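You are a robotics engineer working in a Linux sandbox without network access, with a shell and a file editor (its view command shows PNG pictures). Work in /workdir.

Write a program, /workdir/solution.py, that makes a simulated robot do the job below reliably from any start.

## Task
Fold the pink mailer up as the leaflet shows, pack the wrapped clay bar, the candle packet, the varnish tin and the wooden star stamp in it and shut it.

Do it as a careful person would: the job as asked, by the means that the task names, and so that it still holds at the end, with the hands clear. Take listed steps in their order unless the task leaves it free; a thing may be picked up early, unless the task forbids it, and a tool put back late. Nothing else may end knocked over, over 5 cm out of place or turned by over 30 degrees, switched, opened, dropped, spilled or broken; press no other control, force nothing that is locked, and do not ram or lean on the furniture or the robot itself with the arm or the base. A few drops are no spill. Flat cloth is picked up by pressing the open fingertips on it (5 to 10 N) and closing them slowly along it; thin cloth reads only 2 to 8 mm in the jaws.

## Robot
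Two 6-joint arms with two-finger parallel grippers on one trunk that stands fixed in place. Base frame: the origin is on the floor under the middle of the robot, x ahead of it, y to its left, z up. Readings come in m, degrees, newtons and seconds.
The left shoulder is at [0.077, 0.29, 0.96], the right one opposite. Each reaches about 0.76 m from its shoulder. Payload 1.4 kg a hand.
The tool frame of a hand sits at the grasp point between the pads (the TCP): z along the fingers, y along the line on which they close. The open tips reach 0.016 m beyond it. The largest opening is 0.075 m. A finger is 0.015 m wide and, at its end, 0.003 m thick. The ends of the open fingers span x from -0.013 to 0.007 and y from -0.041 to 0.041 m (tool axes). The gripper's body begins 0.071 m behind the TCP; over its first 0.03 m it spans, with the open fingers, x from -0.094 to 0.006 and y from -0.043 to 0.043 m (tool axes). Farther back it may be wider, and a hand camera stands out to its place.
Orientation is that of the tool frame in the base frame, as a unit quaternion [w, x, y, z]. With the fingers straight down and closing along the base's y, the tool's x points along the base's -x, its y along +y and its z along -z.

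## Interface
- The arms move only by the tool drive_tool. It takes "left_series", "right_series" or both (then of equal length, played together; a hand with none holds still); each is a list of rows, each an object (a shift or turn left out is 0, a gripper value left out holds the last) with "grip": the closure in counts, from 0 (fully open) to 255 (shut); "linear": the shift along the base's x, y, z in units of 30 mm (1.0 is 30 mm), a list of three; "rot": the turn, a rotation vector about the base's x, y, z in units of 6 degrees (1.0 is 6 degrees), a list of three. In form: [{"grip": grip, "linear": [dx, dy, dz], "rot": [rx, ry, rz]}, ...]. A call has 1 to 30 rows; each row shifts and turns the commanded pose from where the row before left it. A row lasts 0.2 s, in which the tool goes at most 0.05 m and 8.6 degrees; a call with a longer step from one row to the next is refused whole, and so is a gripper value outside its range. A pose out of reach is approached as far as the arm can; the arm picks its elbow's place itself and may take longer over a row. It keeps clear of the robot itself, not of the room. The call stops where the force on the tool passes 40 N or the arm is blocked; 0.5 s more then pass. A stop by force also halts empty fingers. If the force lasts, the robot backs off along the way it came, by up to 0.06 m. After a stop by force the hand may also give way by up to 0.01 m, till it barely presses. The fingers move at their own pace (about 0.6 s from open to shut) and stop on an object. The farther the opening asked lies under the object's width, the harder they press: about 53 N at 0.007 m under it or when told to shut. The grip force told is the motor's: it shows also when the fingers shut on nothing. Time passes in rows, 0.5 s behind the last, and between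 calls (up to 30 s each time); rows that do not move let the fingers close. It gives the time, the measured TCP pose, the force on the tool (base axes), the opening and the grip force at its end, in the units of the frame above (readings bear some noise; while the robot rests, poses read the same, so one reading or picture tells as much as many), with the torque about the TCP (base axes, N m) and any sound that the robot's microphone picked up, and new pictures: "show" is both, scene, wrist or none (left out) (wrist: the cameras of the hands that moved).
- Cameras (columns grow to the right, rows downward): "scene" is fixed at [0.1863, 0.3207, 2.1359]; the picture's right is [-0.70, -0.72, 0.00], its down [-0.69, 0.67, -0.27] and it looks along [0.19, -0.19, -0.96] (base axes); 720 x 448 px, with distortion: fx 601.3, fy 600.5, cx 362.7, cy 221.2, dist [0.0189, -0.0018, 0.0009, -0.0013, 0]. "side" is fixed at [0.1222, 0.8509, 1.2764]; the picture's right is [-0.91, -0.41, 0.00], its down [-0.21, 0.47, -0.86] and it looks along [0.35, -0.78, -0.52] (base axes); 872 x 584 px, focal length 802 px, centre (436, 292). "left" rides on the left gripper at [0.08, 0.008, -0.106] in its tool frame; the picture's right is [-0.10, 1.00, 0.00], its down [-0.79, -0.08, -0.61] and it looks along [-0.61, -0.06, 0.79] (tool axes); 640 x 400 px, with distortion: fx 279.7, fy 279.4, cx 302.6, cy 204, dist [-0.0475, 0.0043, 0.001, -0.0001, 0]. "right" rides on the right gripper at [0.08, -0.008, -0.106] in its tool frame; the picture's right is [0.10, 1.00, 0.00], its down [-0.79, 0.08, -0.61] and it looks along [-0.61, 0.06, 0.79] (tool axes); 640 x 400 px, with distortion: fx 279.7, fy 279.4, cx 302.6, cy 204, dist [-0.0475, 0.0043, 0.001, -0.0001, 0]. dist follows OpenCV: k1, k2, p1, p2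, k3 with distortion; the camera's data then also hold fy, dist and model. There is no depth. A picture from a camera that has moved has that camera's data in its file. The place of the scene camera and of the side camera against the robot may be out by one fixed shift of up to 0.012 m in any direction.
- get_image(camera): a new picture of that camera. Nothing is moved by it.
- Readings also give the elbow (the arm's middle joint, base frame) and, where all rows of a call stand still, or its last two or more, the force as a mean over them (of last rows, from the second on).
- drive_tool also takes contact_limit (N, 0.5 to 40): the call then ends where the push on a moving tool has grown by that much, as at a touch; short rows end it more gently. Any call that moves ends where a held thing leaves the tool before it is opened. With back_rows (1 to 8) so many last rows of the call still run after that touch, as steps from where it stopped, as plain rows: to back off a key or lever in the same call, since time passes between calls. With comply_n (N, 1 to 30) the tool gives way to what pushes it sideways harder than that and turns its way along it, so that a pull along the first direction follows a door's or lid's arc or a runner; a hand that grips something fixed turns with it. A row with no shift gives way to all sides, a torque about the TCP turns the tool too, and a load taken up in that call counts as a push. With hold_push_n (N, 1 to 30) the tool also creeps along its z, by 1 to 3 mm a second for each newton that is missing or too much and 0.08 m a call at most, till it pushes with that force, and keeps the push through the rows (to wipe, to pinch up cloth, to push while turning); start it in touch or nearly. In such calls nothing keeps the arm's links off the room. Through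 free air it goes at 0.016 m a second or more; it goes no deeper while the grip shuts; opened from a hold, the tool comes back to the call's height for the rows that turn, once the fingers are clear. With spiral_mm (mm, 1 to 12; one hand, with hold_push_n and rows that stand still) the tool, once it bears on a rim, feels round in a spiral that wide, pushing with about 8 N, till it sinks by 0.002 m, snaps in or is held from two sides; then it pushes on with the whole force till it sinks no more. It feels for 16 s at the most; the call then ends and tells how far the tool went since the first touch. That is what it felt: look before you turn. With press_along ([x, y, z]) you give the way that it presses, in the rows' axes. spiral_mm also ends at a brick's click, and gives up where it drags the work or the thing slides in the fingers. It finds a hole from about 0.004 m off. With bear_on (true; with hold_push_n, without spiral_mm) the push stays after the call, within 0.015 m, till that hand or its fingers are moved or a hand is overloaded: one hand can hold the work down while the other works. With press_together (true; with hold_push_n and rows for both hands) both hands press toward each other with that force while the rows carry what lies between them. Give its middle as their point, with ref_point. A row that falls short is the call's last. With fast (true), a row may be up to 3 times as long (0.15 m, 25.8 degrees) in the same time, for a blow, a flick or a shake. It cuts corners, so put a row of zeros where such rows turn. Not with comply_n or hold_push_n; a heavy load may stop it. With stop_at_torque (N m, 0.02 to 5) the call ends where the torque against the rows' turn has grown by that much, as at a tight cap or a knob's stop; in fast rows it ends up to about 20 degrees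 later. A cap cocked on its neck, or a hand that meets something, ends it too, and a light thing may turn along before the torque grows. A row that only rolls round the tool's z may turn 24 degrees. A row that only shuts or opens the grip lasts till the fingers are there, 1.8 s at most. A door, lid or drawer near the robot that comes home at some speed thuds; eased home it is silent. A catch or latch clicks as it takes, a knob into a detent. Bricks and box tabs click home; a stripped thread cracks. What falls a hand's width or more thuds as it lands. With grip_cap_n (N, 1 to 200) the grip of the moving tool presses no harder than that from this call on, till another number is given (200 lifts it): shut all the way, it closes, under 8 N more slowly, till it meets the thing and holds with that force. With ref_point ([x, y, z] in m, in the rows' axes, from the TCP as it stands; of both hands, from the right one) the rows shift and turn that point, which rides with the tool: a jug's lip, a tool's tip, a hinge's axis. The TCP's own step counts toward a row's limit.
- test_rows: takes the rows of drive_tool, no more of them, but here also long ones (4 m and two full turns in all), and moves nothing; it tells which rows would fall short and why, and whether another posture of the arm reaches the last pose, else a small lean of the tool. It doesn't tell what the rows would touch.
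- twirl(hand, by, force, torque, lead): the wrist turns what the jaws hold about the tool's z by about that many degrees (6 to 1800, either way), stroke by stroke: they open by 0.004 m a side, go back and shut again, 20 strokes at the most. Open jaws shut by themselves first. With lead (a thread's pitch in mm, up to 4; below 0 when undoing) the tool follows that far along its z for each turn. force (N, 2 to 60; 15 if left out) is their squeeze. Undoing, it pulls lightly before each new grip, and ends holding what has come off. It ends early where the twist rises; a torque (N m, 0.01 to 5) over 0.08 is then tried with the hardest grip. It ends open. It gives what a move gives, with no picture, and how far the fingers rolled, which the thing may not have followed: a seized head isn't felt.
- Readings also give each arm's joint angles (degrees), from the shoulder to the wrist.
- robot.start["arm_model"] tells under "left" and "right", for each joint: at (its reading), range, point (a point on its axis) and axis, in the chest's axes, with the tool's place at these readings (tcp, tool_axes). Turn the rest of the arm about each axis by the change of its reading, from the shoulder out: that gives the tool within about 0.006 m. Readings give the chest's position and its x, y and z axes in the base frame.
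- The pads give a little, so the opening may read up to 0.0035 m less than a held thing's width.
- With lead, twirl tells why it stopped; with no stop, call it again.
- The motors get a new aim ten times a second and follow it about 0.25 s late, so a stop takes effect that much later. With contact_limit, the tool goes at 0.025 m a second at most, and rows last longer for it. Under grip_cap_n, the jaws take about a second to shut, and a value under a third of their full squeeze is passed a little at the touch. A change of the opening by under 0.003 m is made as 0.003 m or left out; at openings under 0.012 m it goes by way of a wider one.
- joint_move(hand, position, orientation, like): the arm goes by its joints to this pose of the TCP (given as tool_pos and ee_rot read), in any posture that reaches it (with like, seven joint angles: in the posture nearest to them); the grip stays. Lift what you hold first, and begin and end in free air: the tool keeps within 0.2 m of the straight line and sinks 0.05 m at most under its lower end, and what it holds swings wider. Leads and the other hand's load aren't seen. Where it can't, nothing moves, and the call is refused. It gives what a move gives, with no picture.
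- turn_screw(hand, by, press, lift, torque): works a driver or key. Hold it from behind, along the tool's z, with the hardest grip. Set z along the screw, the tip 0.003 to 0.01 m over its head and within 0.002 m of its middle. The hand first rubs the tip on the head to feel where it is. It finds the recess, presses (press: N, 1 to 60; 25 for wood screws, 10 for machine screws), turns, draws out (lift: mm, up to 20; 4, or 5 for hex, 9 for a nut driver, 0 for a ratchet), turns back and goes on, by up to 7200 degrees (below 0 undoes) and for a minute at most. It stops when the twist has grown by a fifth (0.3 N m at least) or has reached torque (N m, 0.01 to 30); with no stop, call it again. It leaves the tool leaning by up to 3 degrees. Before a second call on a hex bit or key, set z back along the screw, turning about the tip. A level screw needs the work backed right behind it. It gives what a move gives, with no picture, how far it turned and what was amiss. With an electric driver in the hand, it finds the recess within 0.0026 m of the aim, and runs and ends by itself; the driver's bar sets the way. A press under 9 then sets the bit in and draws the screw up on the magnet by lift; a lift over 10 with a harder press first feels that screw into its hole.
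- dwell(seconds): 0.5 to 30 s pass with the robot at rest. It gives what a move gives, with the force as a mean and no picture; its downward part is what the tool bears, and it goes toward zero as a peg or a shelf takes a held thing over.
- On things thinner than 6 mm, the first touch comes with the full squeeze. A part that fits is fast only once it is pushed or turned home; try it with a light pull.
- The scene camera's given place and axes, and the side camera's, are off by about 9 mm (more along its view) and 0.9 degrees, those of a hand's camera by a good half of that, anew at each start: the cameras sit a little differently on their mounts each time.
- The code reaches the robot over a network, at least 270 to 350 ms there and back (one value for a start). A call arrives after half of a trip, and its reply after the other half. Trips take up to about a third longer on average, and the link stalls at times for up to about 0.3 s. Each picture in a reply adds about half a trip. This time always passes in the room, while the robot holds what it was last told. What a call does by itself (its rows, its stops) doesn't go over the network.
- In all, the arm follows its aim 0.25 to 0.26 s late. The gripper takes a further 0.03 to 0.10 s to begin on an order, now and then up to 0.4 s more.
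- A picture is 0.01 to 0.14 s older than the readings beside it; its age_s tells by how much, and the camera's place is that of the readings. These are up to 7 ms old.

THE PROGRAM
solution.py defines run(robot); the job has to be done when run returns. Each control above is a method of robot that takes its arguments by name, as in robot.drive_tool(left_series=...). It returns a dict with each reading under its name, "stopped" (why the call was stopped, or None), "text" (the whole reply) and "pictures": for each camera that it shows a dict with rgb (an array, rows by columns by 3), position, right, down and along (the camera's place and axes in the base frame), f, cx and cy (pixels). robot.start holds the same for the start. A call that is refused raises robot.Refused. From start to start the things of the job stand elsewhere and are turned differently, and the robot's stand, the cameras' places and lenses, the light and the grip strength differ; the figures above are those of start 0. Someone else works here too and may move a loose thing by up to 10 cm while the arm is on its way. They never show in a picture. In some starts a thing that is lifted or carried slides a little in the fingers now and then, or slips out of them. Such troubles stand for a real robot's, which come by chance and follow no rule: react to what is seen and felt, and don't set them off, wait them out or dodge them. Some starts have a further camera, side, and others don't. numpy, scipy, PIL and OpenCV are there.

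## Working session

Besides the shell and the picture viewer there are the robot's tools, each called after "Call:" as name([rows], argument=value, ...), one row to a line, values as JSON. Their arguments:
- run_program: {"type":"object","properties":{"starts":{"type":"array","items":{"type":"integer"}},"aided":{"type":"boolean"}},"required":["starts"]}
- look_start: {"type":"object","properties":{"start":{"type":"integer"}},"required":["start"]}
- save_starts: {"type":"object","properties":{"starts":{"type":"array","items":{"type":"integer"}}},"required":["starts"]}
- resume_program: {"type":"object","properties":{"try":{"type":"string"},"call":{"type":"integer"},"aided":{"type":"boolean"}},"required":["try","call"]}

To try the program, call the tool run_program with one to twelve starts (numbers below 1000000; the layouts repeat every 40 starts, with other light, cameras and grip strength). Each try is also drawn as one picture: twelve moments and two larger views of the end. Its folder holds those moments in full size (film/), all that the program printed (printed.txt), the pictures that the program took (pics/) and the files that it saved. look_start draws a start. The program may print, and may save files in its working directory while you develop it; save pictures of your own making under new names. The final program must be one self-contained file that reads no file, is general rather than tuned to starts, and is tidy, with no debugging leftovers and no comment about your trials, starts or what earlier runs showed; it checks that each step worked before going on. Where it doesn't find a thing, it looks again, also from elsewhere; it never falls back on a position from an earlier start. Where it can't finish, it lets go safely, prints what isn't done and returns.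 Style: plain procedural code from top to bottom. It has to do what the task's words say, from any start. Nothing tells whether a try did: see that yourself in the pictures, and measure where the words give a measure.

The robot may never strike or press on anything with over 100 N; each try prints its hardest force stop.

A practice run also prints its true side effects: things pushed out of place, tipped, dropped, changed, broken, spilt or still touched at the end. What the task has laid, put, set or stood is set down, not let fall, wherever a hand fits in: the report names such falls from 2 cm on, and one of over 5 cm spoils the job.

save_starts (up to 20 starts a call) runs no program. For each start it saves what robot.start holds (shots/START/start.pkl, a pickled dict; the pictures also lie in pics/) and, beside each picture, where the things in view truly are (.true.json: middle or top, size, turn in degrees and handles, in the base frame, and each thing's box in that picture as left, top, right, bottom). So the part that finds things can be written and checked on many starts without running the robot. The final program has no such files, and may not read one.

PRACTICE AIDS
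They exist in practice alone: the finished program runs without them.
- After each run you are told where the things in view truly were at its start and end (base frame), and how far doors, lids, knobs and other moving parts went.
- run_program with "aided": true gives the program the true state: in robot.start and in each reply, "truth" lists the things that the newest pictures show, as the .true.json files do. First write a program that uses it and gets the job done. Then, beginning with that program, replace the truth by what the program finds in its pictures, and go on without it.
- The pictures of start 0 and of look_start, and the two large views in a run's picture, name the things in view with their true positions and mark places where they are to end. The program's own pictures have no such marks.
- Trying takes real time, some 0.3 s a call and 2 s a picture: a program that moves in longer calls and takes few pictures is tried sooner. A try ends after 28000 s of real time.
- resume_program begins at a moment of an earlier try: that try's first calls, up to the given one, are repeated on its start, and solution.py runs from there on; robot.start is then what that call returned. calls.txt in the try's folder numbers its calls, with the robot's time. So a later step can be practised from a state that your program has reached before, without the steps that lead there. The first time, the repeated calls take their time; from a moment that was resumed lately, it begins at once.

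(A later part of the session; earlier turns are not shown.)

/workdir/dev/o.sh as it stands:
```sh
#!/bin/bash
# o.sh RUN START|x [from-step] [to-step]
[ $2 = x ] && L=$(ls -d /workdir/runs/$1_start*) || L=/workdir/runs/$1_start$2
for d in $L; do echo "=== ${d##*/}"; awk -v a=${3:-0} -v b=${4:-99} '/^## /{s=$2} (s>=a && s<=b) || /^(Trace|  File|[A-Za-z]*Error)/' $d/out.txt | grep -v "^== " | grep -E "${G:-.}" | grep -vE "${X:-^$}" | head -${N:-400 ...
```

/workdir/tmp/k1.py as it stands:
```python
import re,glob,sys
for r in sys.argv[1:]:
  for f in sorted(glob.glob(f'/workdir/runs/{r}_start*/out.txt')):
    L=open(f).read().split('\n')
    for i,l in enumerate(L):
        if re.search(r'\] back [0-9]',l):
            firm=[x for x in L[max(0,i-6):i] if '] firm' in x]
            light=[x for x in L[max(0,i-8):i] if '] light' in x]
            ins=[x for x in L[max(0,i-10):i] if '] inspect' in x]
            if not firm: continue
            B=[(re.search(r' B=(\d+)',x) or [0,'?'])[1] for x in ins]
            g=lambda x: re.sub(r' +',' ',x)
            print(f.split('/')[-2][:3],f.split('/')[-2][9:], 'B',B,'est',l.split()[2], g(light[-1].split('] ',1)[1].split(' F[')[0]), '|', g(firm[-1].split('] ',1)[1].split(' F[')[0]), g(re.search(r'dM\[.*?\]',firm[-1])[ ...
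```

```bash
cd /workdir; sed -n 1,122p src/d_fold.py
```

```text
# ---------------------------------------------------------------- handling the card

CORNER = np.array([6.0, 0.0, 0.0])      # the corner of the shut fingertips that leads when they are pitched


def work_with(hand):
    """The steps are written for the left hand; for the right one the mailer's frame is mirrored."""
    S["mirror"] = SIDE[hand]
    return hand, other(hand)


def at(x, y, z):
    return placed(S["box"], [S["mirror"] * x, y, z])


def along(x, y, z):
    return about_z(S["box"][2]) @ np.array([S["mirror"] * x, y, z], float)


def facing(heading, pitch=0.0, roll=0.0):
    return attitude(S["box"][2] + 90 + S["mirror"] * (heading - 90), pitch, S["mirror"] * roll)


def leaning(outward, lean, pitch, away=(1, 0, 0)):
    """Jaws across a crease, the heels pointing away along it, the hand leaning outward from it."""
    lengthwise = np.cross(outward, UP)
    return turn(-lean * lengthwise) @ attitude(bearing(np.sign(lengthwise @ away) * lengthwise), pitch)


def touch(point, axes, push=(0, 0, 0), part=CORNER, width=0.0, **manner):
    """A waypoint that brings a given part of the fingertips to a point."""
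    return to(np.asarray(point, float) - axes @ part, axes, width, push, **manner)


def fold(name):
    return S["folds"].get(name, 0.0)


def crease_torque(angle, length):
    """N mm that it takes to bend a fresh crease of this length so far."""
    return length / 186 * min(8 * angle, 70 + 2.2 * angle)


def ray(outward, angle):
    """The direction of a flap that has been raised by an angle, and the way that its end then moves."""
    c, s = np.cos(np.radians(angle)), np.sin(np.radians(angle))
    return c * outward + s * UP, c * UP - s * outward


def pinch(hand, what, way=None):
    drive(hand, way or to(width=0), rest=4)
    rep('pinch ' + what, hand)
    insist(0.9 < opening(hand) < 9, "the jaws have missed the " + what)


def let_go(hand):
    tip = tip_meant(hand)[0]
    drive(hand, [to(tip, push=-3 * UP), to(tip + 8 * UP), to(tip + 80 * UP)], step=20)


# ---------------------------------------------------------------- bringing the blank to where both hands can work

def short_of_leaflet(box):
    """This pose of the mailer, or one so much nearer that it keeps clear of the leaflet."""
    points = (mailer_points(box, S["folds"]) - placed(S["leaflet"], [0, 0, 0])) @ about_z(S["leaflet"][2])
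    room = (0.45 * points[:, 2] - points[:, 0])[np.abs(points[:, 1]) < 225].min(initial=500)
    return box + [min(0, room - 16), 0, 0]


def change_to(goal, start=None):
    start = S["box"] if start is None else start
    return np.r_[goal[:2] - start[:2], wrap(goal[2] - start[2])]


def poses_between(start, change, count):
    return [start] + [short_of_leaflet(start + k * change) for k in np.linspace(0, 1, count)[1:]]


def station(room=165):
    """Where most of the work is done, with the lid away from the robot and at least so much room to the leaflet."""
    x, y, angle = S["leaflet"]
    return np.array([min(max(425, S["edge"] + 85), x + y * np.tan(np.radians(angle)) - room), 0.0, -90.0])


def plan_room():
    """Choose where the long walls are raised, with the lid toward the nearer hand, and chart the room that the work needs."""
    S["first"] = "left" if abs(wrap(S["box"][2])) < 90 else "right"
    S["sideways"] = short_of_leaflet(np.array([max(440, S["edge"] + 105), -65.0 * SIDE[S["first"]], 90.0 - 90 * SIDE[S["first"]]]))
    # Where the leaflet leaves little room, the hands take the blank further out and work more upright.
    S["cramped"] = np.clip((420 - S["sideways"][0]) / 85, 0, 1)
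    S["beyond"] = 52 * S["cramped"]
    swept = poses_between(S["box"], change_to(S["sideways"]), 9) + poses_between(S["sideways"], change_to(station(190), S["sideways"]), 9)
    needed = np.any([footprint(box, 25) for box in swept], 0).astype(np.uint8)
    cv2.rectangle(needed, *cells(placed(station(190), [(-300, -170, 0), (300, 160, 0)])).tolist(), 1, -1)
    S["out of the way"] = cv2.distanceTransform(1 - needed, cv2.DIST_L2, 5) * GRID


PRESS_SPOTS = np.array([(side * x, y, CARD) for side in (1, -1) for x, y in (
    (195, 30), (195, -30), (170, 0), (125, 35), (125, -35), (118, 85), (118, -85), (110, 180), (60, 200), (50, 250),
    (0, 250), (60, 140), (60, -90), (30, -90), (70, 0))])


def at_ease(hand, path):
    """The most upright attitude in which the arm reaches all along a path near the table."""
    way = max(path - S[hand]["point"][0], key=lambda v: np.linalg.norm(v[:2]))
    return attitude(bearing(way), max(8.0, (np.linalg.norm(way[:2]) - 410) / 4.5))


def pressing_pair(poses):
    """Two spots far apart on the blank that the hands can press on all along its way, as their paths; or None."""
    paths = np.array([placed(box, PRESS_SPOTS) for box in poses]).swapaxes(0, 1)
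    usable = {}
    for hand in HANDS:
        around = (cKDTree(S["fixtures"]), np.zeros((1, 4)))
        usable[hand] = [path for path in paths if path[:, 0].min() > S["edge"] + 25 and at_ease(hand, path)[2, 2] < -0.72
                        and all(is_free(hand, touch(point + 2 * UP, at_ease(hand, path)), around) for point in path[::3])]
    pair = max(product(*usable.values()), key=lambda ab: (ab[0] - ab[1])[:, 1].min(), default=None)
    return pair if pair and (pair[0] - pair[1])[:, 1].min() > 110 else None
```

```bash
cd /workdir; sed -n 176,571p src/d_fold.py
```

```text
        drive(hand, finger(top + 25 * outward + 20 * UP, 32, 22))
        return None
    drive(hand, [finger(top + 2 * UP, 32, 45, press / 2), finger(top - 12 * outward + 12 * UP, 32, 50, press / 4, step=5)], swing=5)
    return finger


def astride(hinge, outward, angle, reach, pitch, width, **manner):
    """A waypoint for the jaws on either side of a flap that stands at an angle."""
    return to(hinge + reach * ray(outward, angle)[0], leaning(outward, 90 - angle, pitch), width, **manner)


def by_lid(wall, lid, torque=0.0, press=0.0, width=0.0, depth=66.0, **manner):
    """A waypoint for the jaws on tuck and lid, which then bend the back wall like a rod.

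    wall and lid are their angles to the table, torque is what the wall's crease takes."""
    out = along(0, 1, 0)
    (radial, onward), rod = ray(out, wall), (162 - depth) * ray(out, lid)[0]
    own = np.sign(lid - wall) * crease_torque(abs(lid - wall), 164)
    force = (torque - own) / 59 * onward - press * radial
    return to(at(S["beyond"], 56.5, 1.5) + 59 * radial + rod, leaning(out, 90 - lid, 28), width,
              np.r_[force, np.cross(force, rod) + own * np.cross(out, UP)], **manner)


def front_pitch():
    return 35 - 5 * S["cramped"]


def by_front(hand, angle, torque=0.0, press=0.0, width=0.0, lift=0.0, aside=False, **manner):
    """A waypoint for the jaws on the front wall: to bend it, or aside toward the hand's own end of it to hold the box.

    There the hand is steeper while its camera has to clear a loose side flap."""
    flap = fold(hand + " wall")
    way, pitch = (S["beyond"], front_pitch()) if not aside else (50, 19) if flap < 25 else (58, 22) if flap < 70 else (50, 36)
    out, hinge = along(0, -1, 0), placed(S["box"], [-SIDE[hand] * way, -56.5, 1.5 + lift])
    return to(hinge + 14 * ray(out, angle)[0], leaning(out, 90 - angle, pitch, hinge - S[hand]["point"][0]), width,
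              np.r_[-press * UP, torque * np.cross(out, UP)], **manner)


def take_lid(hand):
    """Get the jaws round the end of the lid, off the table or where it already stands up."""
    out, wall, lid = along(0, 1, 0), fold("back"), fold("back") + fold("lid")
    if 59 * ray(out, wall)[0][2] + 162 * ray(out, lid)[0][2] > 28:
        end = by_lid(wall, lid, depth=0)["tip"]
        drive(hand, [astride(end, out, max(lid, 36), 50, 28, 70, free=True), astride(end, out, max(lid, 36), -25, 28, 70)], step=15)
        wall, lid = max(wall, 28), max(lid, 42)
    else:
        middle = 1.4 * S["beyond"] - 30
        finger = next(filter(None, (scoop(hand, at(middle + x, 277.4, -0.5), out) for x in (0, 12, -12))), None)
        insist(finger, "the finger does not get under the lid")
        drive(hand, [finger(at(middle, 56.5, 1.5) + 200 * ray(out, a)[0], 32, 52, 0.7 * ray(out, a)[1]) for a in (15, 25)], step=15)
        wall, lid = 28, 42
    drive(hand, [by_lid(wall, lid, 60, width=50, depth=30), by_lid(wall, lid, 60, width=50)], step=15)
    pinch(hand, "lid", by_lid(wall + 2, lid, 120))


def raise_front(hand, helper):
    """With its back wall set, the blank tilts on the lid; the helper takes the front wall and bends it well past square."""
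    back, out = at(S["beyond"], 56.5, 1.5), along(0, 1, 0)
    drive(helper, astride(back, -out, 24, 215, front_pitch(), 60, free=True))
    drive(hand, by_lid(22, 22, -30, 1), swing=5, rest=1)
    rep('tilt', hand, pic='scene')
    drive(helper, astride(back, -out, 24, 127, front_pitch(), 60), step=20)
    pinch(helper, "front wall")
    move(**{hand: [by_lid(30, 23), by_lid(37, 22, 0, 1), by_lid(39, 19, 0, 1)],
            helper: [by_front(helper, 45, 120, lift=28), by_front(helper, 60, 190, lift=5), by_front(helper, 70, 220, 4, step=3)]}, step=15)


def raise_long_walls():
    """The creases spring back, so each wall is bent far beyond square."""
    hand, helper = work_with(S["first"])
    if fold("front") > 72 and fold("back") > 66:
        return
    if fold("front") < 25:
        hold_down(helper, at(20, -25, CARD), facing(0, 15, 25))
        take_lid(hand)
        drive(hand, [by_lid(a, a - 5, crease_torque(a, 186), 3) for a in (50, 75, 100)], swing=5, rest=1)
        rep('back', hand, helper, pic='scene')
        drive(hand, [by_lid(75, 75, 150, 3), by_lid(55, 55, 0, 1)], swing=5)
        let_go(helper)
        S["folds"].update(back=55.0, lid=0.0)
        raise_front(hand, helper)
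    else:
        hold_by_front(helper, fold("front"), False)
        shift_box(S["sideways"], helper)
        take_lid(hand)
        drive(hand, by_lid(39, 19, 0, 1), swing=5)
    drive(helper, [by_front(helper, a, crease_torque(a, 186) + 35 * max(0, a - 132), np.interp(a, [110, 143], [7, 11]))
                   for a in (110, 135, 143)], swing=5, rest=2)
    rep('front', hand, helper, pic='scene')
    drive(helper, [by_front(helper, 110, 150, 7), by_front(helper, 80, 0, 8)], swing=5)
    drive(hand, [by_lid(*stage) for stage in ((65, 55, 120, 3), (90, 68, 240, 6), (112, 76, 300, 8), (130, 80, 330, 9), (146, 82, 720, 10))],
          step=10, swing=5, rest=2)
    rep('back', hand, helper, pic='scene')
    drive(hand, [by_lid(138, 84, 330, 5), by_lid(125, 84, 200, 4), by_lid(105, 86, 100, 3), by_lid(88, 88, 0, 1)], step=10, swing=5)
    move(**{hand: to(width=40), helper: to(width=40)}, rest=2)
    move(**{hand: by_lid(86, 76, width=40, depth=-25), helper: by_front(helper, 80, width=40, lift=80)})
    S["holder"] = None
    S["folds"].update(front=78.0, back=70.0, lid=-26.0, tuck=0.0)
    stand_aside(hand)
    inspect(helper, "back", "lid", "front")
    insist(min(fold("front"), fold("back")) > 60, "the front and back walls do not stand")
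    S["folds"].update(back=67.0, lid=-27.0)


# ---------------------------------------------------------------- holding and shifting the box

def take_hold(hand):
    """Note how the box lies in a hand that has gripped it."""
    tip, axes = tip_now(hand)
    S["hold"] = (hand, axes.T @ (placed(S["box"], [0, 0, 0]) - tip), axes.T @ about_z(S["box"][2])[:, 0])


def follow_hold():
    hand, middle, right = S["hold"]
    tip, axes = tip_now(hand)
    S["box"] = np.r_[(tip + axes @ middle)[:2], bearing(axes @ right)]


def square_to(hand, outward, middle):
    """A panel lies flat between the jaws: correct the box's turn, and its place so that the panel's middle fits."""
    tip, axes = tip_now(hand)
    normal = axes[:, 1] * np.sign(axes[:, 1] @ outward)
    level = unit(normal * [1, 1, 0])
    shift = normal @ (tip - middle) / (normal @ level)
    S["box"] = S["box"] + np.r_[shift * level[:2], wrap(bearing(level) - bearing(outward))]


def release(lean=0.0, aside=0.0):
    """Take the holding hand off the front wall; as it rises, it leans away and goes to its own side by so much."""
    hand, S["holder"] = S["holder"], None
    if hand:
        tip, axes = tip_meant(hand)
        drive(hand, to(tip), rest=1)
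        drive(hand, to(width=38), rest=2)
        right = about_z(S["box"][2])[:, 0]
        drive(hand, [to(tip + 14 * UP, turn(lean * right) @ axes), to(tip + 100 * UP - aside * SIDE[hand] * right)])


def hold_by_front(hand, angle, aside=True):
    if S["holder"] != hand:
        if S["holder"]:
            stand_aside(hand)
        release()
        if not is_free(hand, by_front(hand, angle, width=56, lift=10, aside=aside), surroundings(hand), -50):
            stand_aside(other(hand))
        drive(hand, by_front(hand, angle - 4, width=56, lift=110, aside=aside, free=True))
        check_unmoved()
        drive(hand, by_front(hand, angle - 2, width=56, lift=10, aside=aside))
        pinch(hand, "front wall", by_front(hand, angle, lift=10, aside=aside))
        square_to(hand, along(0, -1, 0), at(0, -56.5, 1.5))
        S["holder"] = hand
    drive(hand, by_front(hand, angle, 0, 12, lift=10, aside=aside), rest=1)
    take_hold(hand)
    S["folds"]["front"] = angle


def shift_box(goal, holder):
    """Slide the box to a pose by the hand that holds it."""
    change, push = change_to(goal), S[holder]["push"]
    if np.abs(change / [8, 8, 3]).max() > 1:
        drive(holder, to(), rest=1)
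        take_hold(holder)
        tip, axes = tip_meant(holder)
        held = (tip - at(0, 0, 0)) @ about_z(S["box"][2])
        drive(holder, [to(placed(box, held), about_z(box[2] - S["box"][2]) @ axes) for box in poses_between(S["box"], change, 7)[1:]],
              step=15, swing=5, rest=2)
        follow_hold()
        drive(holder, to(push=push), rest=1)


def hold_at_station(holder, angle, room=165):
    """Take the box by its front wall and bring it to its station; a quarter turn takes one hand after the other."""
    change = change_to(station(room))
    if abs(change[2]) > 55:
        nearer = "left" if change[2] > 0 else "right"
        hold_by_front(nearer, angle)
        shift_box(S["box"] + change * (0.55 + 0.2 * S["cramped"]), nearer)
        release()
    if abs(change[2]) > 20:
        stand_aside(other(holder))
    hold_by_front(holder, angle)
    shift_box(station(room), holder)


# ---------------------------------------------------------------- the ears and side walls

def fold_ear(hand, end):
    """Push the left ear of the front (-1) or back (1) wall round, till it springs back to square."""
    out = along(-1, 0, 0)

    def tip(angle, force=0.0, off=6.0, reach=37.0):
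        upward, inward = ray(along(0, end, 0), np.interp(angle, [70, 150], [64, 54]) if end > 0 else 80)
        hinge = at(-90, 56.5 * end, 1.5) + 25 * upward
        c, s = np.cos(np.radians(angle)), np.sin(np.radians(angle))
        radial, onward = c * out + s * inward, c * inward - s * out
        axes = leaning(out, np.interp(angle, [0, 150], [38, 28]), np.interp(angle, [0, 150], [20 - 16 * S["cramped"] * (end < 0), 18 + 18 * end]))
        return to(hinge + reach * radial - off * onward, axes, 0, force * onward)
    start = tip(0, off=36, reach=42)
    drive(hand, [to(start["tip"] + 50 * out + 90 * UP, start["axes"], 0, free=True), to(start["tip"] + 30 * out + 15 * UP), start])
    drive(hand, [tip(a, crease_torque(a, 55) / 38) for a in (0, 20, 40, 60, 80, 100, 120, 135, 148, 158)], step=8, rest=1)
    rep('ear', hand, pic='scene')
    drive(hand, [tip(130, 1.3), tip(112, 0.7), tip(90), tip(80, off=18)], step=12)
    drive(hand, to(tip_meant(hand)[0] + 90 * UP + 30 * out))


def nudge_back_wall(hand):
    """Push the back wall upright again, near its left corner."""
    axes = leaning(along(-1, 0, 0), 66, 22)
    drive(hand, [to(at(-190, 96, 100), axes, 0, free=True), to(at(-130, 96, 45)), to(at(-76, 96, 28)),
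                 to(at(-76, 65, 30), push=along(0, -4, 0), step=6)], rest=1)
    rep('nudge', hand, pic='scene')
    drive(hand, [to(at(-76, 90, 30), step=5), to(at(-130, 96, 45)), to(at(-190, 96, 100))])
    S["folds"]["back"] = 67.0


def beside(way, height, push=(0, 0), **manner):
    """A waypoint for the shut fingers, so far outside the foot of the left wall and so high."""
    out = along(-1, 0, 0)
    return to(at(-93.3 - way, 0, height), leaning(out, np.interp(way, [105, 150], [60, 48]), 20), 0, push[1] * UP - push[0] * out, **manner)


def raise_side(hand, holder):
    """The holder tilts the box, so that a finger gets under the left flap and can push it upright."""
    crease, pivot = np.cross(along(-1, 0, 0), UP), at(93.3, 0, 0)
    (grip, level), push, tilt = tip_meant(holder), S[holder]["push"], turn(9 * crease)
    drive(hand, beside(170, 70, free=True))
    move(**{hand: beside(160, 16), holder: to(pivot + tilt @ (grip - pivot), tilt @ level, push=-2 * UP)}, step=15, swing=3, rest=1)
    drive(hand, beside(105, 18), step=12)
    move(**{hand: [beside(92, 50), beside(84, 58, (0.5, 1))], holder: [to(grip, level, push=-2 * UP), to(grip, push=push)]}, step=8)
    drive(hand, [beside(62, 76, (1, 1)), beside(35, 88, (1.5, 0.5)), beside(0, 92, (2, 0))], step=12, rest=1)
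    rep('raised', hand, holder, pic='scene')
    drive(hand, [beside(45, 80), beside(90, 55), beside(135, 60), beside(150, 165)], step=20)
    follow_hold()


def fold_ears(side):
    """Turn in both ears of a side, and give its flap a first bend so that it clears them later."""
    hand, holder = work_with(side)
    ears, wall = [side + " front ear", side + " back ear"], side + " wall"
    hold_at_station(holder, 80, 190)
    inspect(hand)
    for end, ear in zip((-1, 1), ears):
        if fold(ear) < 48:
            fold_ear(hand, end)
            S["folds"].update({ear: 90.0, "back": 54.0} if end > 0 else {ear: 90.0})
    if fold(wall) < 25:
        nudge_back_wall(hand)
        raise_side(hand, holder)
        S["folds"][wall] = 42.0
    inspect(hand, wall, *ears)
    insist(min(map(fold, ears)) > 48 and fold(wall) > 25, "the " + side + " ears and flap have not stayed")


def grip_lightly(hand, force):
    """Grip hard, and ease the grip to one in which the card can slide; where it does not ease, grip anew."""
    for again in range(3):
        if again:
            drive(hand, to(width=opening(hand) + 6), rest=3, grip_cap_n=200)
        drive(hand, to(width=0), rest=4, grip_cap_n=200)
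        drive(hand, to(), rest=6, grip_cap_n=force - again)
        rep(f'light g{squeeze(hand)}', hand)
        if squeeze(hand) < force + 8 or opening(hand) < 1.2:
            return


def clamp_ears(hand):
    """Take both ears of a side in one light pinch and draw them down to the floor.

    The back ear goes along, and with it the back wall comes upright; the pads slide on the front ear."""
    axes, height = leaning(along(-1, 0, 0), 0, 46), max(17, 9.4 + 0.92 * (87 - fold("back"))) + S["draw"]
    way = np.interp(fold("back"), [58, 67], [20, 16])
    drive(hand, [to(at(-90, way, 155), axes, 40, free=True), to(at(-92, way, 46), step=20)], rest=1)
    drive(hand, to(at(-92, way, height + 6.5)), step=5, rest=2, grip_cap_n=200)
    drive(hand, to(at(-91, way, height) - astray(hand) * [0.5, 0.5, 1]), step=3, rest=2)
    drive(hand, to(width=14), rest=2)
    grip_lightly(hand, 11)
    insist(1.8 < opening(hand) < 7, "the jaws have missed the ears")
    for push in (5, 8, 12, 16, 20, 24):
        drive(hand, to(at(-90, 7, 4), push=-push * UP, step=3), rest=1)
        if tip_now(hand)[0][2] < TABLE + 10.5 - 0.17 * push:
            drive(hand, to(push=-push * UP), rest=3, grip_cap_n=200)
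            drive(hand, to(push=-12 * UP), rest=1)
            rep(f'firm {push} g{squeeze(hand)}', hand, pic='scene')
            return
    raise Setback("the ears do not come level")


def astride_side(outer, inner, push=(0, 0), **manner):
    """A waypoint for both fingertips, each given by its way inward from the left wall's foot and its height."""
    out, span, middle = along(-1, 0, 0), np.subtract(inner, outer), np.add(inner, outer) / 2
    return to(at(middle[0] - 93.3, 0, middle[1]), leaning(out, bearing(span), 20), np.linalg.norm(span),
              push[1] * UP - push[0] * out, **manner)


def roll_over(hand):
    """Raise the left wall and roll its inner half over the ears."""
    drive(hand, [beside(150, 165, free=True), beside(150, 25), beside(85, 25)], step=20)
    for stage in ([((-90, 22), (-70, 65), (0.5, 1))],
                  [((-60, 20), (-32, 80), (1, 0.5)), ((-28, 28), (4, 94), (1.5, 0))],
                  [((-12, 30), (26, 94), (2, -1)), ((-2, 32), (42, 87), (2, -2))],
                  [((-2, 40), (47, 76), (1.5, -3)), ((-2, 44), (47, 63), (1, -3))],
                  [((-2, 44), (47, 52), (0, -3)), ((-2, 38), (45, 38), (0, -3))]):
        drive(hand, [astride_side(*jaws) for jaws in stage], step=5, swing=4, rest=2)
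    rep('over', hand, pic='scene')


def squeeze_home(hand):
    """Squeeze the inner wall home, and draw its tabs down into their slots with a light grip; tells whether they clicked."""
    drive(hand, astride_side((-2, 25), (39, 25), (0, -1.5)), step=5)
    S["heard"] = []
    for down in (3, 6, 9):
        drive(hand, [astride_side((-2, z), (way, z), (0, -down)) for way, z in ((31, 21), (22, 18))], step=5, rest=2)
        rep('roll', hand, pic='scene')
        drive(hand, astride_side((3, 18), (3.01, 18), (0, -down)), rest=4)
        rep('shut', hand, pic='scene')
        if opening(hand) < 11:
            break
    insist(5 < opening(hand) < 11, "the inner wall does not come home")
    grip_lightly(hand, 9)
    slide = [astride_side((3, z), (3.01, z), (0, -force)) for z, force in ((15, 6), (13, 10), (11, 15), (9, 20), (9, 20), (14, 0))]
    drive(hand, slide, step=2, rest=2)
    rep(f'slide g{squeeze(hand)}', hand, pic='scene')
    drive(hand, astride_side((-10, 14), (17, 14)), rest=2, grip_cap_n=200)
    return bool(S["heard"])


def seat_side(hand):
    drive(hand, [astride_side((-10, 95), (17, 95)), to(at(-89, 0, 90), facing(0, 0, 28), 0), to(at(-89, 0, 70)),
                 to(at(-89, 0, 63), step=2), to(at(-89, 0, 61), push=-20 * UP)], rest=2)
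    rep('seat', hand, pic='scene')
    let_go(hand)


def straddle_side(hand):
    """Come down with the jaws on either side of the left wall, which stands rolled."""
    drive(hand, to(at(-90, 0, 95), leaning(along(-1, 0, 0), 0, 20), 36, free=True))
    check_unmoved()
    drive(hand, to(at(-90, 0, 35)))


def hold_by_side(holder):
    work_with(holder)
    straddle_side(holder)
    drive(holder, to(width=0), rest=3)
    insist(5 < opening(holder) < 12, "the jaws have missed the side wall")
    square_to(holder, along(-1, 0, 0), at(-90, 0, 1.5))
    drive(holder, to(push=-12 * UP), rest=1)


def hold_by_ears(holder):
    """Hold the front and back walls upright, by the ears on the holder's side."""
    hold_at_station(other(holder), 88)
    inspect(holder)
    work_with(holder)
    clamp_ears(holder)
    release(aside=45)
    S["folds"].update(front=88.0, back=86.0)


def lock_side(side):
    """Roll a side wall home. It closes only over ears that lie level, so the other hand sees to that from the far side."""
    hand, holder = side, other(side)
    parts = side_parts(side)
    locked = dict.fromkeys([*parts, side + " front ear", side + " back ear", "front", "back"], 90.0)
    rolled, second = fold(parts[0]) > 75 and fold(parts[2]) > 60, fold(holder + " inner") > 60
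    if second:
        hold_by_side(holder)
    else:
        hold_by_ears(holder)
    if second or rolled:
        inspect(hand)
    else:
        inspect(hand, "back", "lid", seek=False)
        rep(f'back {fold("back"):.1f}')
        if abs(fold("back") - 85.5) > 3.2:
            S["draw"] += np.clip(0.7 * (85.5 - fold("back")), -3, 3)
            raise Setback("the back wall is not held upright")
    work_with(hand)
    S["folds"].update({part: fold(part) for part in parts})
    if rolled:
        straddle_side(hand)
    else:
        roll_over(hand)
    if not squeeze_home(hand):
        squeeze_home(hand)
    S["folds"].update(locked)
    seat_side(hand)
    stand_aside(hand)
    tip = tip_meant(holder)[0]
    drive(holder, to(tip), rest=1)
    drive(holder, to(width=30), rest=2)
    drive(holder, to(tip + 145 * UP))
    stand_aside(holder)
    inspect(hand, *parts)
    insist(min(map(fold, parts)) > 60, "the " + side + " wall has sprung open")
    S["folds"].update(locked)
```

```bash
cd /workdir; python3 tmp/k1.py 100; W=200 dev/o.sh 100 238 9 9 | cut -c1-200 | head -40;  W=200 dev/o.sh 100 239 9 9 | cut -c1-200 | head -16; W=200 dev/o.sh 100 237 12 12 | cut -c1-200 | head -30; ls runs/100_start242/pics | grep png | awk -F_ '$1>=285 && $1<=330' | tr '\n' ' '
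```

```text
100 230 B ['68', '68', '87'] est 85.6 light g13.4 |r [90 15 27] e[-1 0 -1] | firm 5 g52.4 |r [88 5 6] e[-2 -2 3] dM[0 0 0] []
100 231 B ['65', '65', '85'] est 84.4 light g13.4 |r [91 16 27] e[0 1 0] | firm 12 g51.9 |r [91 7 6] e[1 0 3] dM[ 0 -1 0] []
100 233 B ['68', '67', '88'] est 86.5 light g14.1 |r [91 18 28] e[-2 3 0] | firm 8 g55.0 |r [89 8 8] e[-1 1 4] dM[ 1 -1 -1] []
100 235 B ['68', '68', '88'] est 85.9 light g12.6 |l [-91 16 27] e[ 0 0 -1] | firm 8 g51.3 |l [-90 7 7] e[0 0 3] dM[-1 -1 0] []
100 236 B ['69', '69', '89'] est 87.4 light g15.1 |r [91 16 27] e[-1 1 -1] | firm 12 g60.2 |r [88 7 6] e[-2 0 3] dM[ 0 -1 -1] []
100 237 B ['67', '67', '85'] est 83.4 light g13.6 |r [91 15 26] e[ 0 -2 -1] | firm 12 g54.9 |r [90 6 7] e[0 0 3] dM[ 0 -2 0] []
100 238 B ['65', '65', '83'] est 81.7 light g14.3 |r [91 14 26] e[ 0 -1 -1] | firm 8 g58.3 |r [88 5 7] e[-2 -1 3] dM[-1 -1 0] []
100 238 B ['66', '64', '88'] est 86.4 light g15.0 |r [90 18 35] e[-1 1 0] | firm 12 g58.1 |r [88 9 7] e[-2 3 3] dM[ 2 -2 0] []
100 239 B ['70', '70', '92'] est 89.3 light g14.8 |r [90 19 30] e[0 3 0] | firm 8 g57.8 |r [91 7 6] e[1 1 2] dM[-1 -1 0] []
100 239 B ['70', '66', '85'] est 83.8 light g15.1 |r [89 18 27] e[-2 1 2] | firm 12 g57.9 |r [89 6 6] e[-1 -1 2] dM[1 0 1] []
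100 240 B ['68', '67', '85'] est 83.3 light g13.7 |l [-90 16 27] e[ 1 0 -1] | firm 5 g52.6 |l [-90 8 7] e[0 1 3] dM[-2 0 0] []
100 241 B ['65', '65', '83'] est 82.4 light g13.8 |r [92 14 27] e[ 0 -2 -1] | firm 8 g54.8 |r [89 4 7] e[-1 -2 3] dM[1 0 0] []
100 242 B ['65', '64', '85'] est 83.7 light g14.8 |l [-92 15 27] e[-1 -1 0] | firm 5 g59.1 |l [-91 6 7] e[-1 -1 4] dM[ 0 -1 0] []
100 245 B ['69', '69', '88'] est 86.6 light g13.2 |r [91 17 28] e[-1 2 2] | firm 8 g50.9 |r [91 7 7] e[0 0 3] dM[-1 -1 -1] []
=== 100_start238
## 9 lock_side left
[363] inspect v19 err[-0.1 0.1 0.8] || [429.8 -2.1 -90.9] F=88 B=65 LFE=93 LBE=77 LO=38 RFE=93
[370] light g14.3 |r [91 14 26] e[0 -1 -1] F[0 1 0] w2.4 | 
[375] firm 8 g58.3 |r [88 5 7] e[-2 -1 3] F[-1 4 -17] w2.2 | dM[-1 -1 0] F=88 LFE=93 LBE=77 LO=38 RFE=93 RBE=93 RO=39
[382] inspect v20 err[-2.2 1.6 0 ] || [430.7 -3.1 -89.9] F=89 B=83 RFE=93 RBE=93 RO=39
[382] back 81.7 | 
Setback: the back wall is not held upright
 at lock_side:1948
[383] setback |l [-116 -39 165] e[-2 1 -3] F[1 0 3] w75.0 |r [89 7 7] e[-1 -1 3] F[-1 4 -17] w2.2 | dM[-2 -2 0] F=89 B=83 RFE=93 RBE=93 RO=39
[395] inspect v21 err[-4 1.2 0.3] || [429.3 -15.1 -89.9] F=79 B=68 LID=-26 LFE=93 LBE=76 LO=38
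[398] unmoved -68 [-1.3 -0.1 0 ]
[400] pinch front wall |l [-56 -57 25] e[2 0 -1] F[-2 0 7] w2.2 | 
[407] inspect v22 err[0.3 -1.8 -0.1] || [420.8 -0.8 -90.9] F=88 B=63 LFE=93 LBE=76 LO=38 RFE=93
[414] light g14.8 |r [89 17 33] e[-1 0 1] F[0 0 0] w2.4 | 
 ! 419 drive_tool stopped in row 2 (right hand): the arm was blocked
Setback: a move was cut short: stopped in row 2 (right hand): the arm was blocked
 at lock_side:1940>hold_by_ears:1926>clamp_ears:1850>cut_short:323
[420] setback |l [-60 -54 23] e[0 0 0] F[0 0 0] w2.2 |r [70 21 29] e[0 0 0] F[0 -1 1] w4.2 | dM[3 -1 0] F=88 B=66 LFE=93 LO=38 RFE=113 RBE=109 RO=35
[436] inspect v23 err[-4.2 -1.5 1.3] F+6 LO+6 LT-7 LI-7 || [421.9 1.2 -90.9] F=79 B=66 LID=-26 LFE=93 LBE=76 LO=38 RFE=93
[439] unmoved -29 [0.3 -1.7 0 ]
[441] pinch front wall |l [-56 -55 26] e[2 2 0] F[-1 -1 5] w2.2 | 
[446] inspect v24 err[-0.1 -1.7 0.8] LT-7 LI-7 || [417.8 0.3 -90.9] F=88 B=64 LFE=93 LBE=76 LO=37 RFE=93
[453] light g15.0 |r [90 18 35] e[-1 1 0] F[0 -1 1] w2.4 | 
[459] firm 12 g58.1 |r [88 9 7] e[-2 3 3] F[-1 2 -16] w2.2 | dM[2 -2 0] F=88 B=88 LFE=93 LBE=76 LO=20 RFE=90 RBE=90 RO=35
[466] inspect v25 err[-3.3 1.2 0.6] || [420.8 0.2 -89.9] F=89 B=88 LID=-26 RFE=91 RBE=90 RO=35
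[466] back 86.4 | 
[474] over |l [-70 -1 38] e[2 0 0] F[0 -1 -2] w46.9 | dM[-1 -3 1] F=89 LFE=92 LBE=90 LO=90 LT=99 LI=23 RFE=91 RBE=91 RO=35
[477] roll |l [-82 3 24] e[2 3 6] F[0 1 -11] w24.0 | dM[-2 -3 1] LFE=91 LBE=90 LO=90 LT=99 LI=59 RFE=91 RBE=91 RO=35
[479] shut |l [-88 3 25] e[3 3 7] F[0 1 -5] w8.6 | dM[-2 -3 1] LFE=90 LBE=90 LO=90 LT=70 LI=110 RFE=91 RBE=91 RO=35
[481] light g12.2 |l [-88 3 25] e[2 4 7] F[0 0 -2] w9.0 | 
 ! 482 drive_tool heard: click, click
[483] slide g9.6 |l [-88 5 7] e[2 5 -7] F[-1 -3 11] w9.2 | dM[-2 -3 1] t1 LFE=90 LBE=90 LO=90 LT=84 LI=96 RFE=91 RBE=91 RO=35
[486] seat |l [-92 -2 60] e[-3 -2 -1] F[0 0 -19] w0.0 | dM[-2 -3 1] LFE=90 LBE=90 LO=90 LT=90 LI=91 RFE=91 RBE=91 RO=35
[496] inspect v26 err[-0.2 1.1 -0.2] || [419.5 -8.8 -89.9] F=89 B=88 LID=-27 LFE=90 LBE=90 LO=90 LT=89 LI=90
=== 100_start239
## 9 lock_side left
[326] inspect v14 err[-1 1.1 0.4] || [427.1 -6.6 -90.4] F=87 B=70 LFE=94 LBE=79 LO=40 RFE=92
[333] light g14.8 |r [90 19 30] e[0 3 0] F[1 -5 7] w2.5 | 
[338] firm 8 g57.8 |r [91 7 6] e[1 1 2] F[0 -1 -10] w2.2 | dM[-1 -1 0] F=88 LFE=94 LBE=88 LO=39 RFE=90 RBE=90 RO=40
[345] inspect v15 err[-1.6 0.4 0.6] || [427.1 -6.6 -90.4] F=88 B=92 RFE=90 RBE=90 RO=40
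[345] back 89.3 | 
Setback: the back wall is not held upright
 at lock_side:1948
[346] setback |l [-116 -43 164] e[-2 -2 -4] F[0 0 6] w75.1 |r [90 8 5] e[1 1 2] F[0 -2 -10] w2.2 | dM[0 -2 1] F=88 B=92 RFE=90 RBE=90 RO=40
 ! 349 drive_tool right hand out of reach, approached as far as the arm can: row 1 (row 1: the arm can't take that pose from this posture; short by 0.0 m and 3.0 degrees)
[359] inspect v16 err[-0.8 1.5 0.6] || [424.9 -21.6 -92.4] F=77 B=70 LID=-30 LFE=94 LBE=79 LO=39
[362] unmoved -573 [-0.2 -5.9 0 ]
[364] pinch front wall |l [-56 -55 26] e[2 2 1] F[-1 -1 3] w2.2 | 
[372] inspect v17 err[0.1 0.5 0.6] || [425.1 -2.6 -91.4] F=87 B=66 LFE=94 LBE=79 LO=39 RFE=91
[379] light g15.1 |r [89 18 27] e[-2 1 2] F[0 0 1] w2.5 | 
=== 100_start237
## 12 pack candle packet
[472] inspect v25 err[-0.7 0.3 -0.7] || [430.2 -5.2 -89.8] F=89 B=89 LID=-32 LFE=90 LBE=90 LO=90 LT=88 LI=91
[475] item v26 candle packet left [309.7 358.4 57.1] err[3.7 -0 -1.1]
[477] down |l [-361 -122 6] e[0 1 -2] F[0 0 -4] w72.7 | 
[479] grip |l [-361 -123 6] e[0 0 -3] F[0 0 -4] w59.6 | 
[480] carried |l [-215 -9 42] e[0 0 -1] F[0 0 0] w59.0 | 
[481] unmoved -402 [0.5 -3.1 0 ]
[482] carried |l [-24 -19 37] e[3 5 1] F[1 1 -6] w59.0 | 
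[483] set |l [-26 -23 19] e[3 5 11] F[2 2 -13] w59.0 | 
[485] set |l [-27 -33 19] e[2 4 11] F[2 2 -13] w59.0 | 
[487] set |l [-25 -16 19] e[4 3 11] F[1 3 -13] w59.0 | 
[489] set |l [-27 -23 19] e[2 4 11] F[2 2 -13] w59.0 | 
Setback: the candle packet does not come to rest
 at pack:2215>put_in:1396>set_down:1344
[491] setback |l [-32 -28 27] e[-3 0 -9] F[0 -1 6] w59.0 |r [465 -167 244] e[-2 -2 4] F[0 1 -4] w74.9 | dM[0 -1 -1] F=89 B=89 LFE=90 LBE=90 LO=90 LT=88 LI=91 RFE=90 RT=89 RI=90
[503] inspect v27 err[-0.8 0.8 0.2] || [430.2 -5.2 -90.8] F=89 B=89 LID=-32 LFE=90 LBE=90 LO=90 LT=88 LI=91
291_right.png 292_right.png 293_right.png 294_scene.png 298_scene.png 304_scene.png 309_scene.png 316_scene.png 319_right.png 320_right.png 321_scene.png 322_scene.png 
```

```bash
cd /workdir; sed -n 136,184p src/c_survey.py; sed -n 90,267p src/b_see.py
```

```text
                continue
            own.append(glance(hand, way))
            known = sum(view["name"] == hand for view, _, _ in S["sightings"] + sightings)
            spread = np.array([2, 2, 2, 6, 6, 6]) if known > 1 else np.array([5, 5, 5, 20, 20, 20])
            seen = fit_camera(own[-1], box, (30, 20, 12, 6, 3, 3), spread)
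            if seen is None and not known:
                guess = search_mailer(own[-1], {}, box, range(-15, 20, 5))
                seen = fit_camera(own[-1], guess, (30, 20, 12, 6, 3, 3), spread)
                box = guess if seen else box
            if seen:
                sightings.append((own[-1], seen[1], None))
                box = calibrate(sightings, box)
        pixels = find_fingertips(hand, own) if own else None
        if pixels is not None:
            S["fingertips"][hand] = (without_picture(own[0]), pixels)
        scenes.append(look("scene"))
        stand_aside(hand)
        views += own
    sightings = [(view, met, None) for view, met, _ in sightings if np.mean(off_by(view, met, box) ** 2) < 2.5 ** 2]
    for hand in HANDS:
        insist(sum(view["name"] == hand for view, _, _ in S["sightings"] + sightings) > 3, "the " + hand + " camera does not find the blank")
    box = calibrate(sightings, box)
    scene = look("scene")
    after = blank_in(scene)
    insist(before is None or after is None or np.linalg.norm(after[:2] - before[:2]) < 4, "the blank has been moved")
    S["box"] = box
    S["sightings"] += [(without_picture(view), met, box) for view, met, _ in sightings]
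    for view in views:
        view["pose"] = camera_pose(S[view["name"]], view["q"])
    if after is not None:
        scene["pose"] = (scene["pose"][0] + np.r_[box[:2] - after[:2], 0], scene["pose"][1])
    seen = fit_camera(scene, box, (20, 12, 6, 3, 3), np.array([1.0, 1.0, 1.0, 15, 15, 15]))
    insist(seen, "the scene camera does not find the blank")
    S["scene"] = seen[0]
    note('survey', sightings)
    return [dict(view, pose=S["scene"]) for view in [scene] + scenes] + views


def recognise(views, doubtful, turns, seek):
    """The mailer's pose and folds by these pictures, the scene camera's first; or None."""
    box, folds = search_mailer(views[0], S["folds"], S["box"], turns), S["folds"]
    if disagreement(views, S["box"], folds) < disagreement(views, box, folds) + 1000:
        box = S["box"]
    for _ in range(seek * (2 if "back" in doubtful else 1)):
        box = (fit_mailer(views, box, folds, (20, 12), doubtful) or [box])[0]
        folds = try_creases(views, box, folds, doubtful)
    return fit_mailer(views, box, folds, doubtful=doubtful)




# ---------------------------------------------------------------- the mailer in a picture

def along_edges(corners, gap=4.0):
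    """Points along the longer sides of a polygon, and the side's direction at each."""
    points, ways = [], []
    for a, b in zip(corners, np.roll(corners, -1, 0)):
        length = np.linalg.norm(b - a)
        if length >= 7:
            count, way = max(1, int((length - 3) / gap)), (b - a) / length
            points += [a + way * (1.5 + (i + 0.5) * (length - 3) / count) for i in range(count)]
            ways += [way] * count
    return flat(points), flat(ways)


RIMS = {name: along_edges(panel[3]) for name, panel in PANELS.items()}


def rims(poses, eye):
    """Points along the edges of all panels, on the faces that are turned to the eye, and the edges' directions."""
    points, ways = [], []
    for name, (rim, way) in RIMS.items():
        axes, shift = poses[name]
        face = np.clip(8 * axes[:, 2] @ unit(eye - shift - axes @ rim[0]), -1, 1) * CARD / 2
        points.append((rim + face * UP) @ axes.T + shift)
        ways.append(way @ axes.T)
    return np.vstack(points), np.vstack(ways)


def draw(poses, shape, to_pixels):
    """The mailer's silhouette."""
    mask = np.zeros(shape, np.uint8)
    for name, panel in PANELS.items():
        corners = to_pixels(flat(panel[3]) @ poses[name][0].T + poses[name][1]).clip(-4000, 4000)
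        cv2.fillPoly(mask, [np.round(corners * 8).astype(np.int32)], 1, shift=3)
    return mask


def silhouette(view, poses, pose=None):
    return draw(poses, view["grey"].shape, lambda points: project(view, points, pose))


def meet_edges(view, poses, pose, reach):
    """For the points of the rims that lie on the silhouette: the nearest step from pink to not pink across it."""
    points, ways = rims(poses, pose[0])
    pixels = project(view, points, pose)
    way = project(view, points + ways, pose) - pixels
    across = np.c_[way[:, 1], -way[:, 0]] / (np.linalg.norm(way, axis=1)[:, None] + 1e-9)
    ahead = (points - pose[0]) @ pose[1]
    slack = 1.5 + 1.5 * view["focus"][0] / np.maximum(ahead[:, 2], 50)
    cover = sample(silhouette(view, poses, pose), pixels + np.array([-1, 1])[:, None, None] * slack[:, None] * across).astype(int)
    index = np.nonzero((cover[0] != cover[1]) & (np.hypot(ahead[:, 0], ahead[:, 1]) < 1.6 * ahead[:, 2]))[0]
    if len(index) == 0:
        return index, pixels[index], across[index]
    pixels, across = pixels[index], (across * (cover[0] - cover[1])[:, None])[index]
    offsets = np.arange(-reach - 4, reach + 4.01, 0.5)
    line = pixels[:, None] + offsets[None, :, None] * across[:, None]
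    pink, grey = sample(view["pink"], line), sample(view["grey"], line)
    drop = pink[:, 6:-10] - pink[:, 10:-6]
    clean = (pink[:, 2:-14] > 11) & (pink[:, 14:-2] < 0.45 * pink[:, 2:-14]) & (grey[:, 16:] > 0.42 * grey[:, :-16])
    for beyond in (4, 6.5):     # the card's cut edge is grey too
        clean &= sample(view["near pink"], line[:, 8:-8] + beyond * across[:, None]) == 0
    offsets = offsets[8:-8]
    score = np.where(clean, drop, 0) * (1 - 0.3 * np.abs(offsets) / reach)
    best, rows = np.clip(score.argmax(1), 1, len(offsets) - 2), np.arange(len(index))
    a, b, c = drop[rows, best - 1], drop[rows, best], drop[rows, best + 1]
    found = pixels + (offsets[best] + 0.5 * np.clip(0.5 * (a - c) / np.minimum(a - 2 * b + c, -1e-3), -1, 1))[:, None] * across
    good = (score[rows, best] > 4.5) & ((found > 4) & (found < np.array(view["pink"].shape[::-1]) - 5)).all(1)
    good &= sample(view["hidden"], found[None])[0] == 0
    return index[good], found[good], across[good]


def misses(view, points, met, pose=None):
    index, found, across = met
    return ((project(view, points[index], pose) - found) * across).sum(1)


def fit_camera(view, box, reaches, spread):
    """Turn and shift a camera till the flat blank fits its picture; gives the pose and the edges met, or None."""
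    poses, (place, axes), x = panel_poses(box, {}), view["pose"], np.zeros(6)
    points = rims(poses, place)[0]
    for reach in reaches:
        met = meet_edges(view, poses, (place + x[3:], turn(x[:3]) @ axes), reach)
        if len(met[0]) < 30:
            return None

        def errors(x):
            return np.r_[misses(view, points, met, (place + x[3:], turn(x[:3]) @ axes)), x / spread * reach / 2]
        x = fit(errors, x, 1, max(0.4, reach / 6), 6)[0]
    close = np.abs(errors(x)[:-6]) < 1
    if close.sum() < max(60, 0.7 * len(close)):
        return None
    return (place + x[3:], turn(x[:3]) @ axes), tuple(part[close] for part in met)


SLACK = {"lid": 4.0, "tuck": 5.0, "left wall": 4.0, "right wall": 4.0}      # how far a crease may be from where it is thought to be


def pixel_size(view, box):
    return np.linalg.norm(placed(box, [0, 0, 30]) - view["pose"][0]) / view["focus"][0]


def fit_mailer(views, box, folds, reaches=(20, 13, 8, 5, 3.5), doubtful=()):
    """Move the mailer and its bent creases till its outline fits the pictures; gives both, or None."""
    guess = np.r_[box, list(folds.values())]
    x, spread = guess, np.r_[40, 40, 20, [SLACK.get(name, 3.0) * (2 if name in doubtful else 1) for name in folds]]
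    sizes = [pixel_size(view, box) for view in views]
    for reach in reaches:
        poses = panel_poses(x[:3], dict(zip(folds, x[3:])))
        met = [meet_edges(view, poses, view["pose"], max(2, round(reach / size))) for view, size in zip(views, sizes)]
        if sum(len(edges[0]) for edges in met) < 40:
            return None

        def errors(x):
            poses = panel_poses(x[:3], dict(zip(folds, x[3:])))
            return np.concatenate([misses(view, rims(poses, view["pose"][0])[0], edges) * size / (0.8 + 0.25 * size)
                                   for view, edges, size in zip(views, met, sizes)] + [4 * (x - guess) / spread])
        x = fit(errors, x, 1, max(0.8, reach / 6), len(x))[0]
    return (x[:3], dict(zip(folds, x[3:]))) if (np.abs(errors(x)[:-len(x)]) < 2).mean() > 0.6 else None


def from_above(view, image, gap, height, outside=0.0):
    """The table as a map: rows run along x and columns along y."""
    xs, ys = np.arange(-50, 1000, gap), np.arange(-800, 800, gap)
    grid = np.stack(np.meshgrid(xs, ys, [TABLE + height], indexing="ij"), -1)[:, :, 0]
    return sample(image.astype(np.float32), project(view, grid), outside), xs, ys


def is_pink(view):
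    red, blue = np.moveaxis(view["tint"], 2, 0)
    return (red > 0.17) & (blue > -0.15 - 0.1 * red) & (blue < 0.75 * red) & (view["grey"] > 35)


def is_table(view):
    return (np.abs(view["tint"]).max(2) < 0.085) & (view["grey"] > 70) & (view["grey"] < 175)


def search_mailer(view, folds, near, turns, gap=6.0):
    """The pose in which the mailer best covers what is pink, among those turned so far from a given one."""
    pink, xs, ys = from_above(view, view["pinkness"], gap, 0)
    half, eye, best = int(330 / gap), view["pose"][0], (-np.inf, None)
    pink = cv2.copyMakeBorder(pink, half, half, half, half, cv2.BORDER_CONSTANT)

    def shadow(points):
        cast = eye + (points - eye) * (eye[2] - TABLE) / np.maximum(eye[2] - points[:, 2:], 20)
        return (cast[:, :2] - near[:2])[:, ::-1] / gap + half
    for angle in near[2] + np.array(turns):
        shape = draw(panel_poses([*near[:2], angle], folds), (2 * half + 1,) * 2, shadow).astype(np.float32)
        match = cv2.matchTemplate(pink, shape - 0.3 * cv2.dilate(shape, np.ones((7, 7))), cv2.TM_CCORR)
        i, j = np.unravel_index(match.argmax(), match.shape)
        best = max(best, (match[i, j], (xs[i], ys[j], wrap(angle))))
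    return np.array(best[1], float)


def disagreement(views, box, folds):
    """The area of table that the mailer would cover in this state, less the pink that it would."""
    poses = panel_poses(box, folds)
    return -np.mean([view["pinkness"][silhouette(view, poses) > 0].sum() * pixel_size(view, box) ** 2 for view in views])


def side_parts(side):
    return [side + " wall", side + " top", side + " inner"]


ROLLED = [(90, 90, 90), (50, 45, 65), (48, 40, 20), (44, 0, 0)]       # a side wall that is locked, or has sprung back


def try_creases(views, box, folds, names):
    """Try these creases at all their angles, and keep what fits clearly better than what is expected."""
    sides = [side for side in HANDS if side + " inner" in names]
    trials = [[{name: angle} for angle in range(-66 if name == "lid" else -6, 130, 6)] for name in names if name.split()[0] not in sides]
    folds = {**dict.fromkeys(names, 0.0), **folds}
    for states in trials + [[dict(zip(side_parts(side), angles)) for angles in ROLLED] for side in sides]:
        best = min([{}, *states], key=lambda state: disagreement(views, box, {**folds, **state})
                   + 3 * max([abs(angle - folds[name]) for name, angle in state.items()], default=0))
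        folds = {**folds, **best}
    return folds
```

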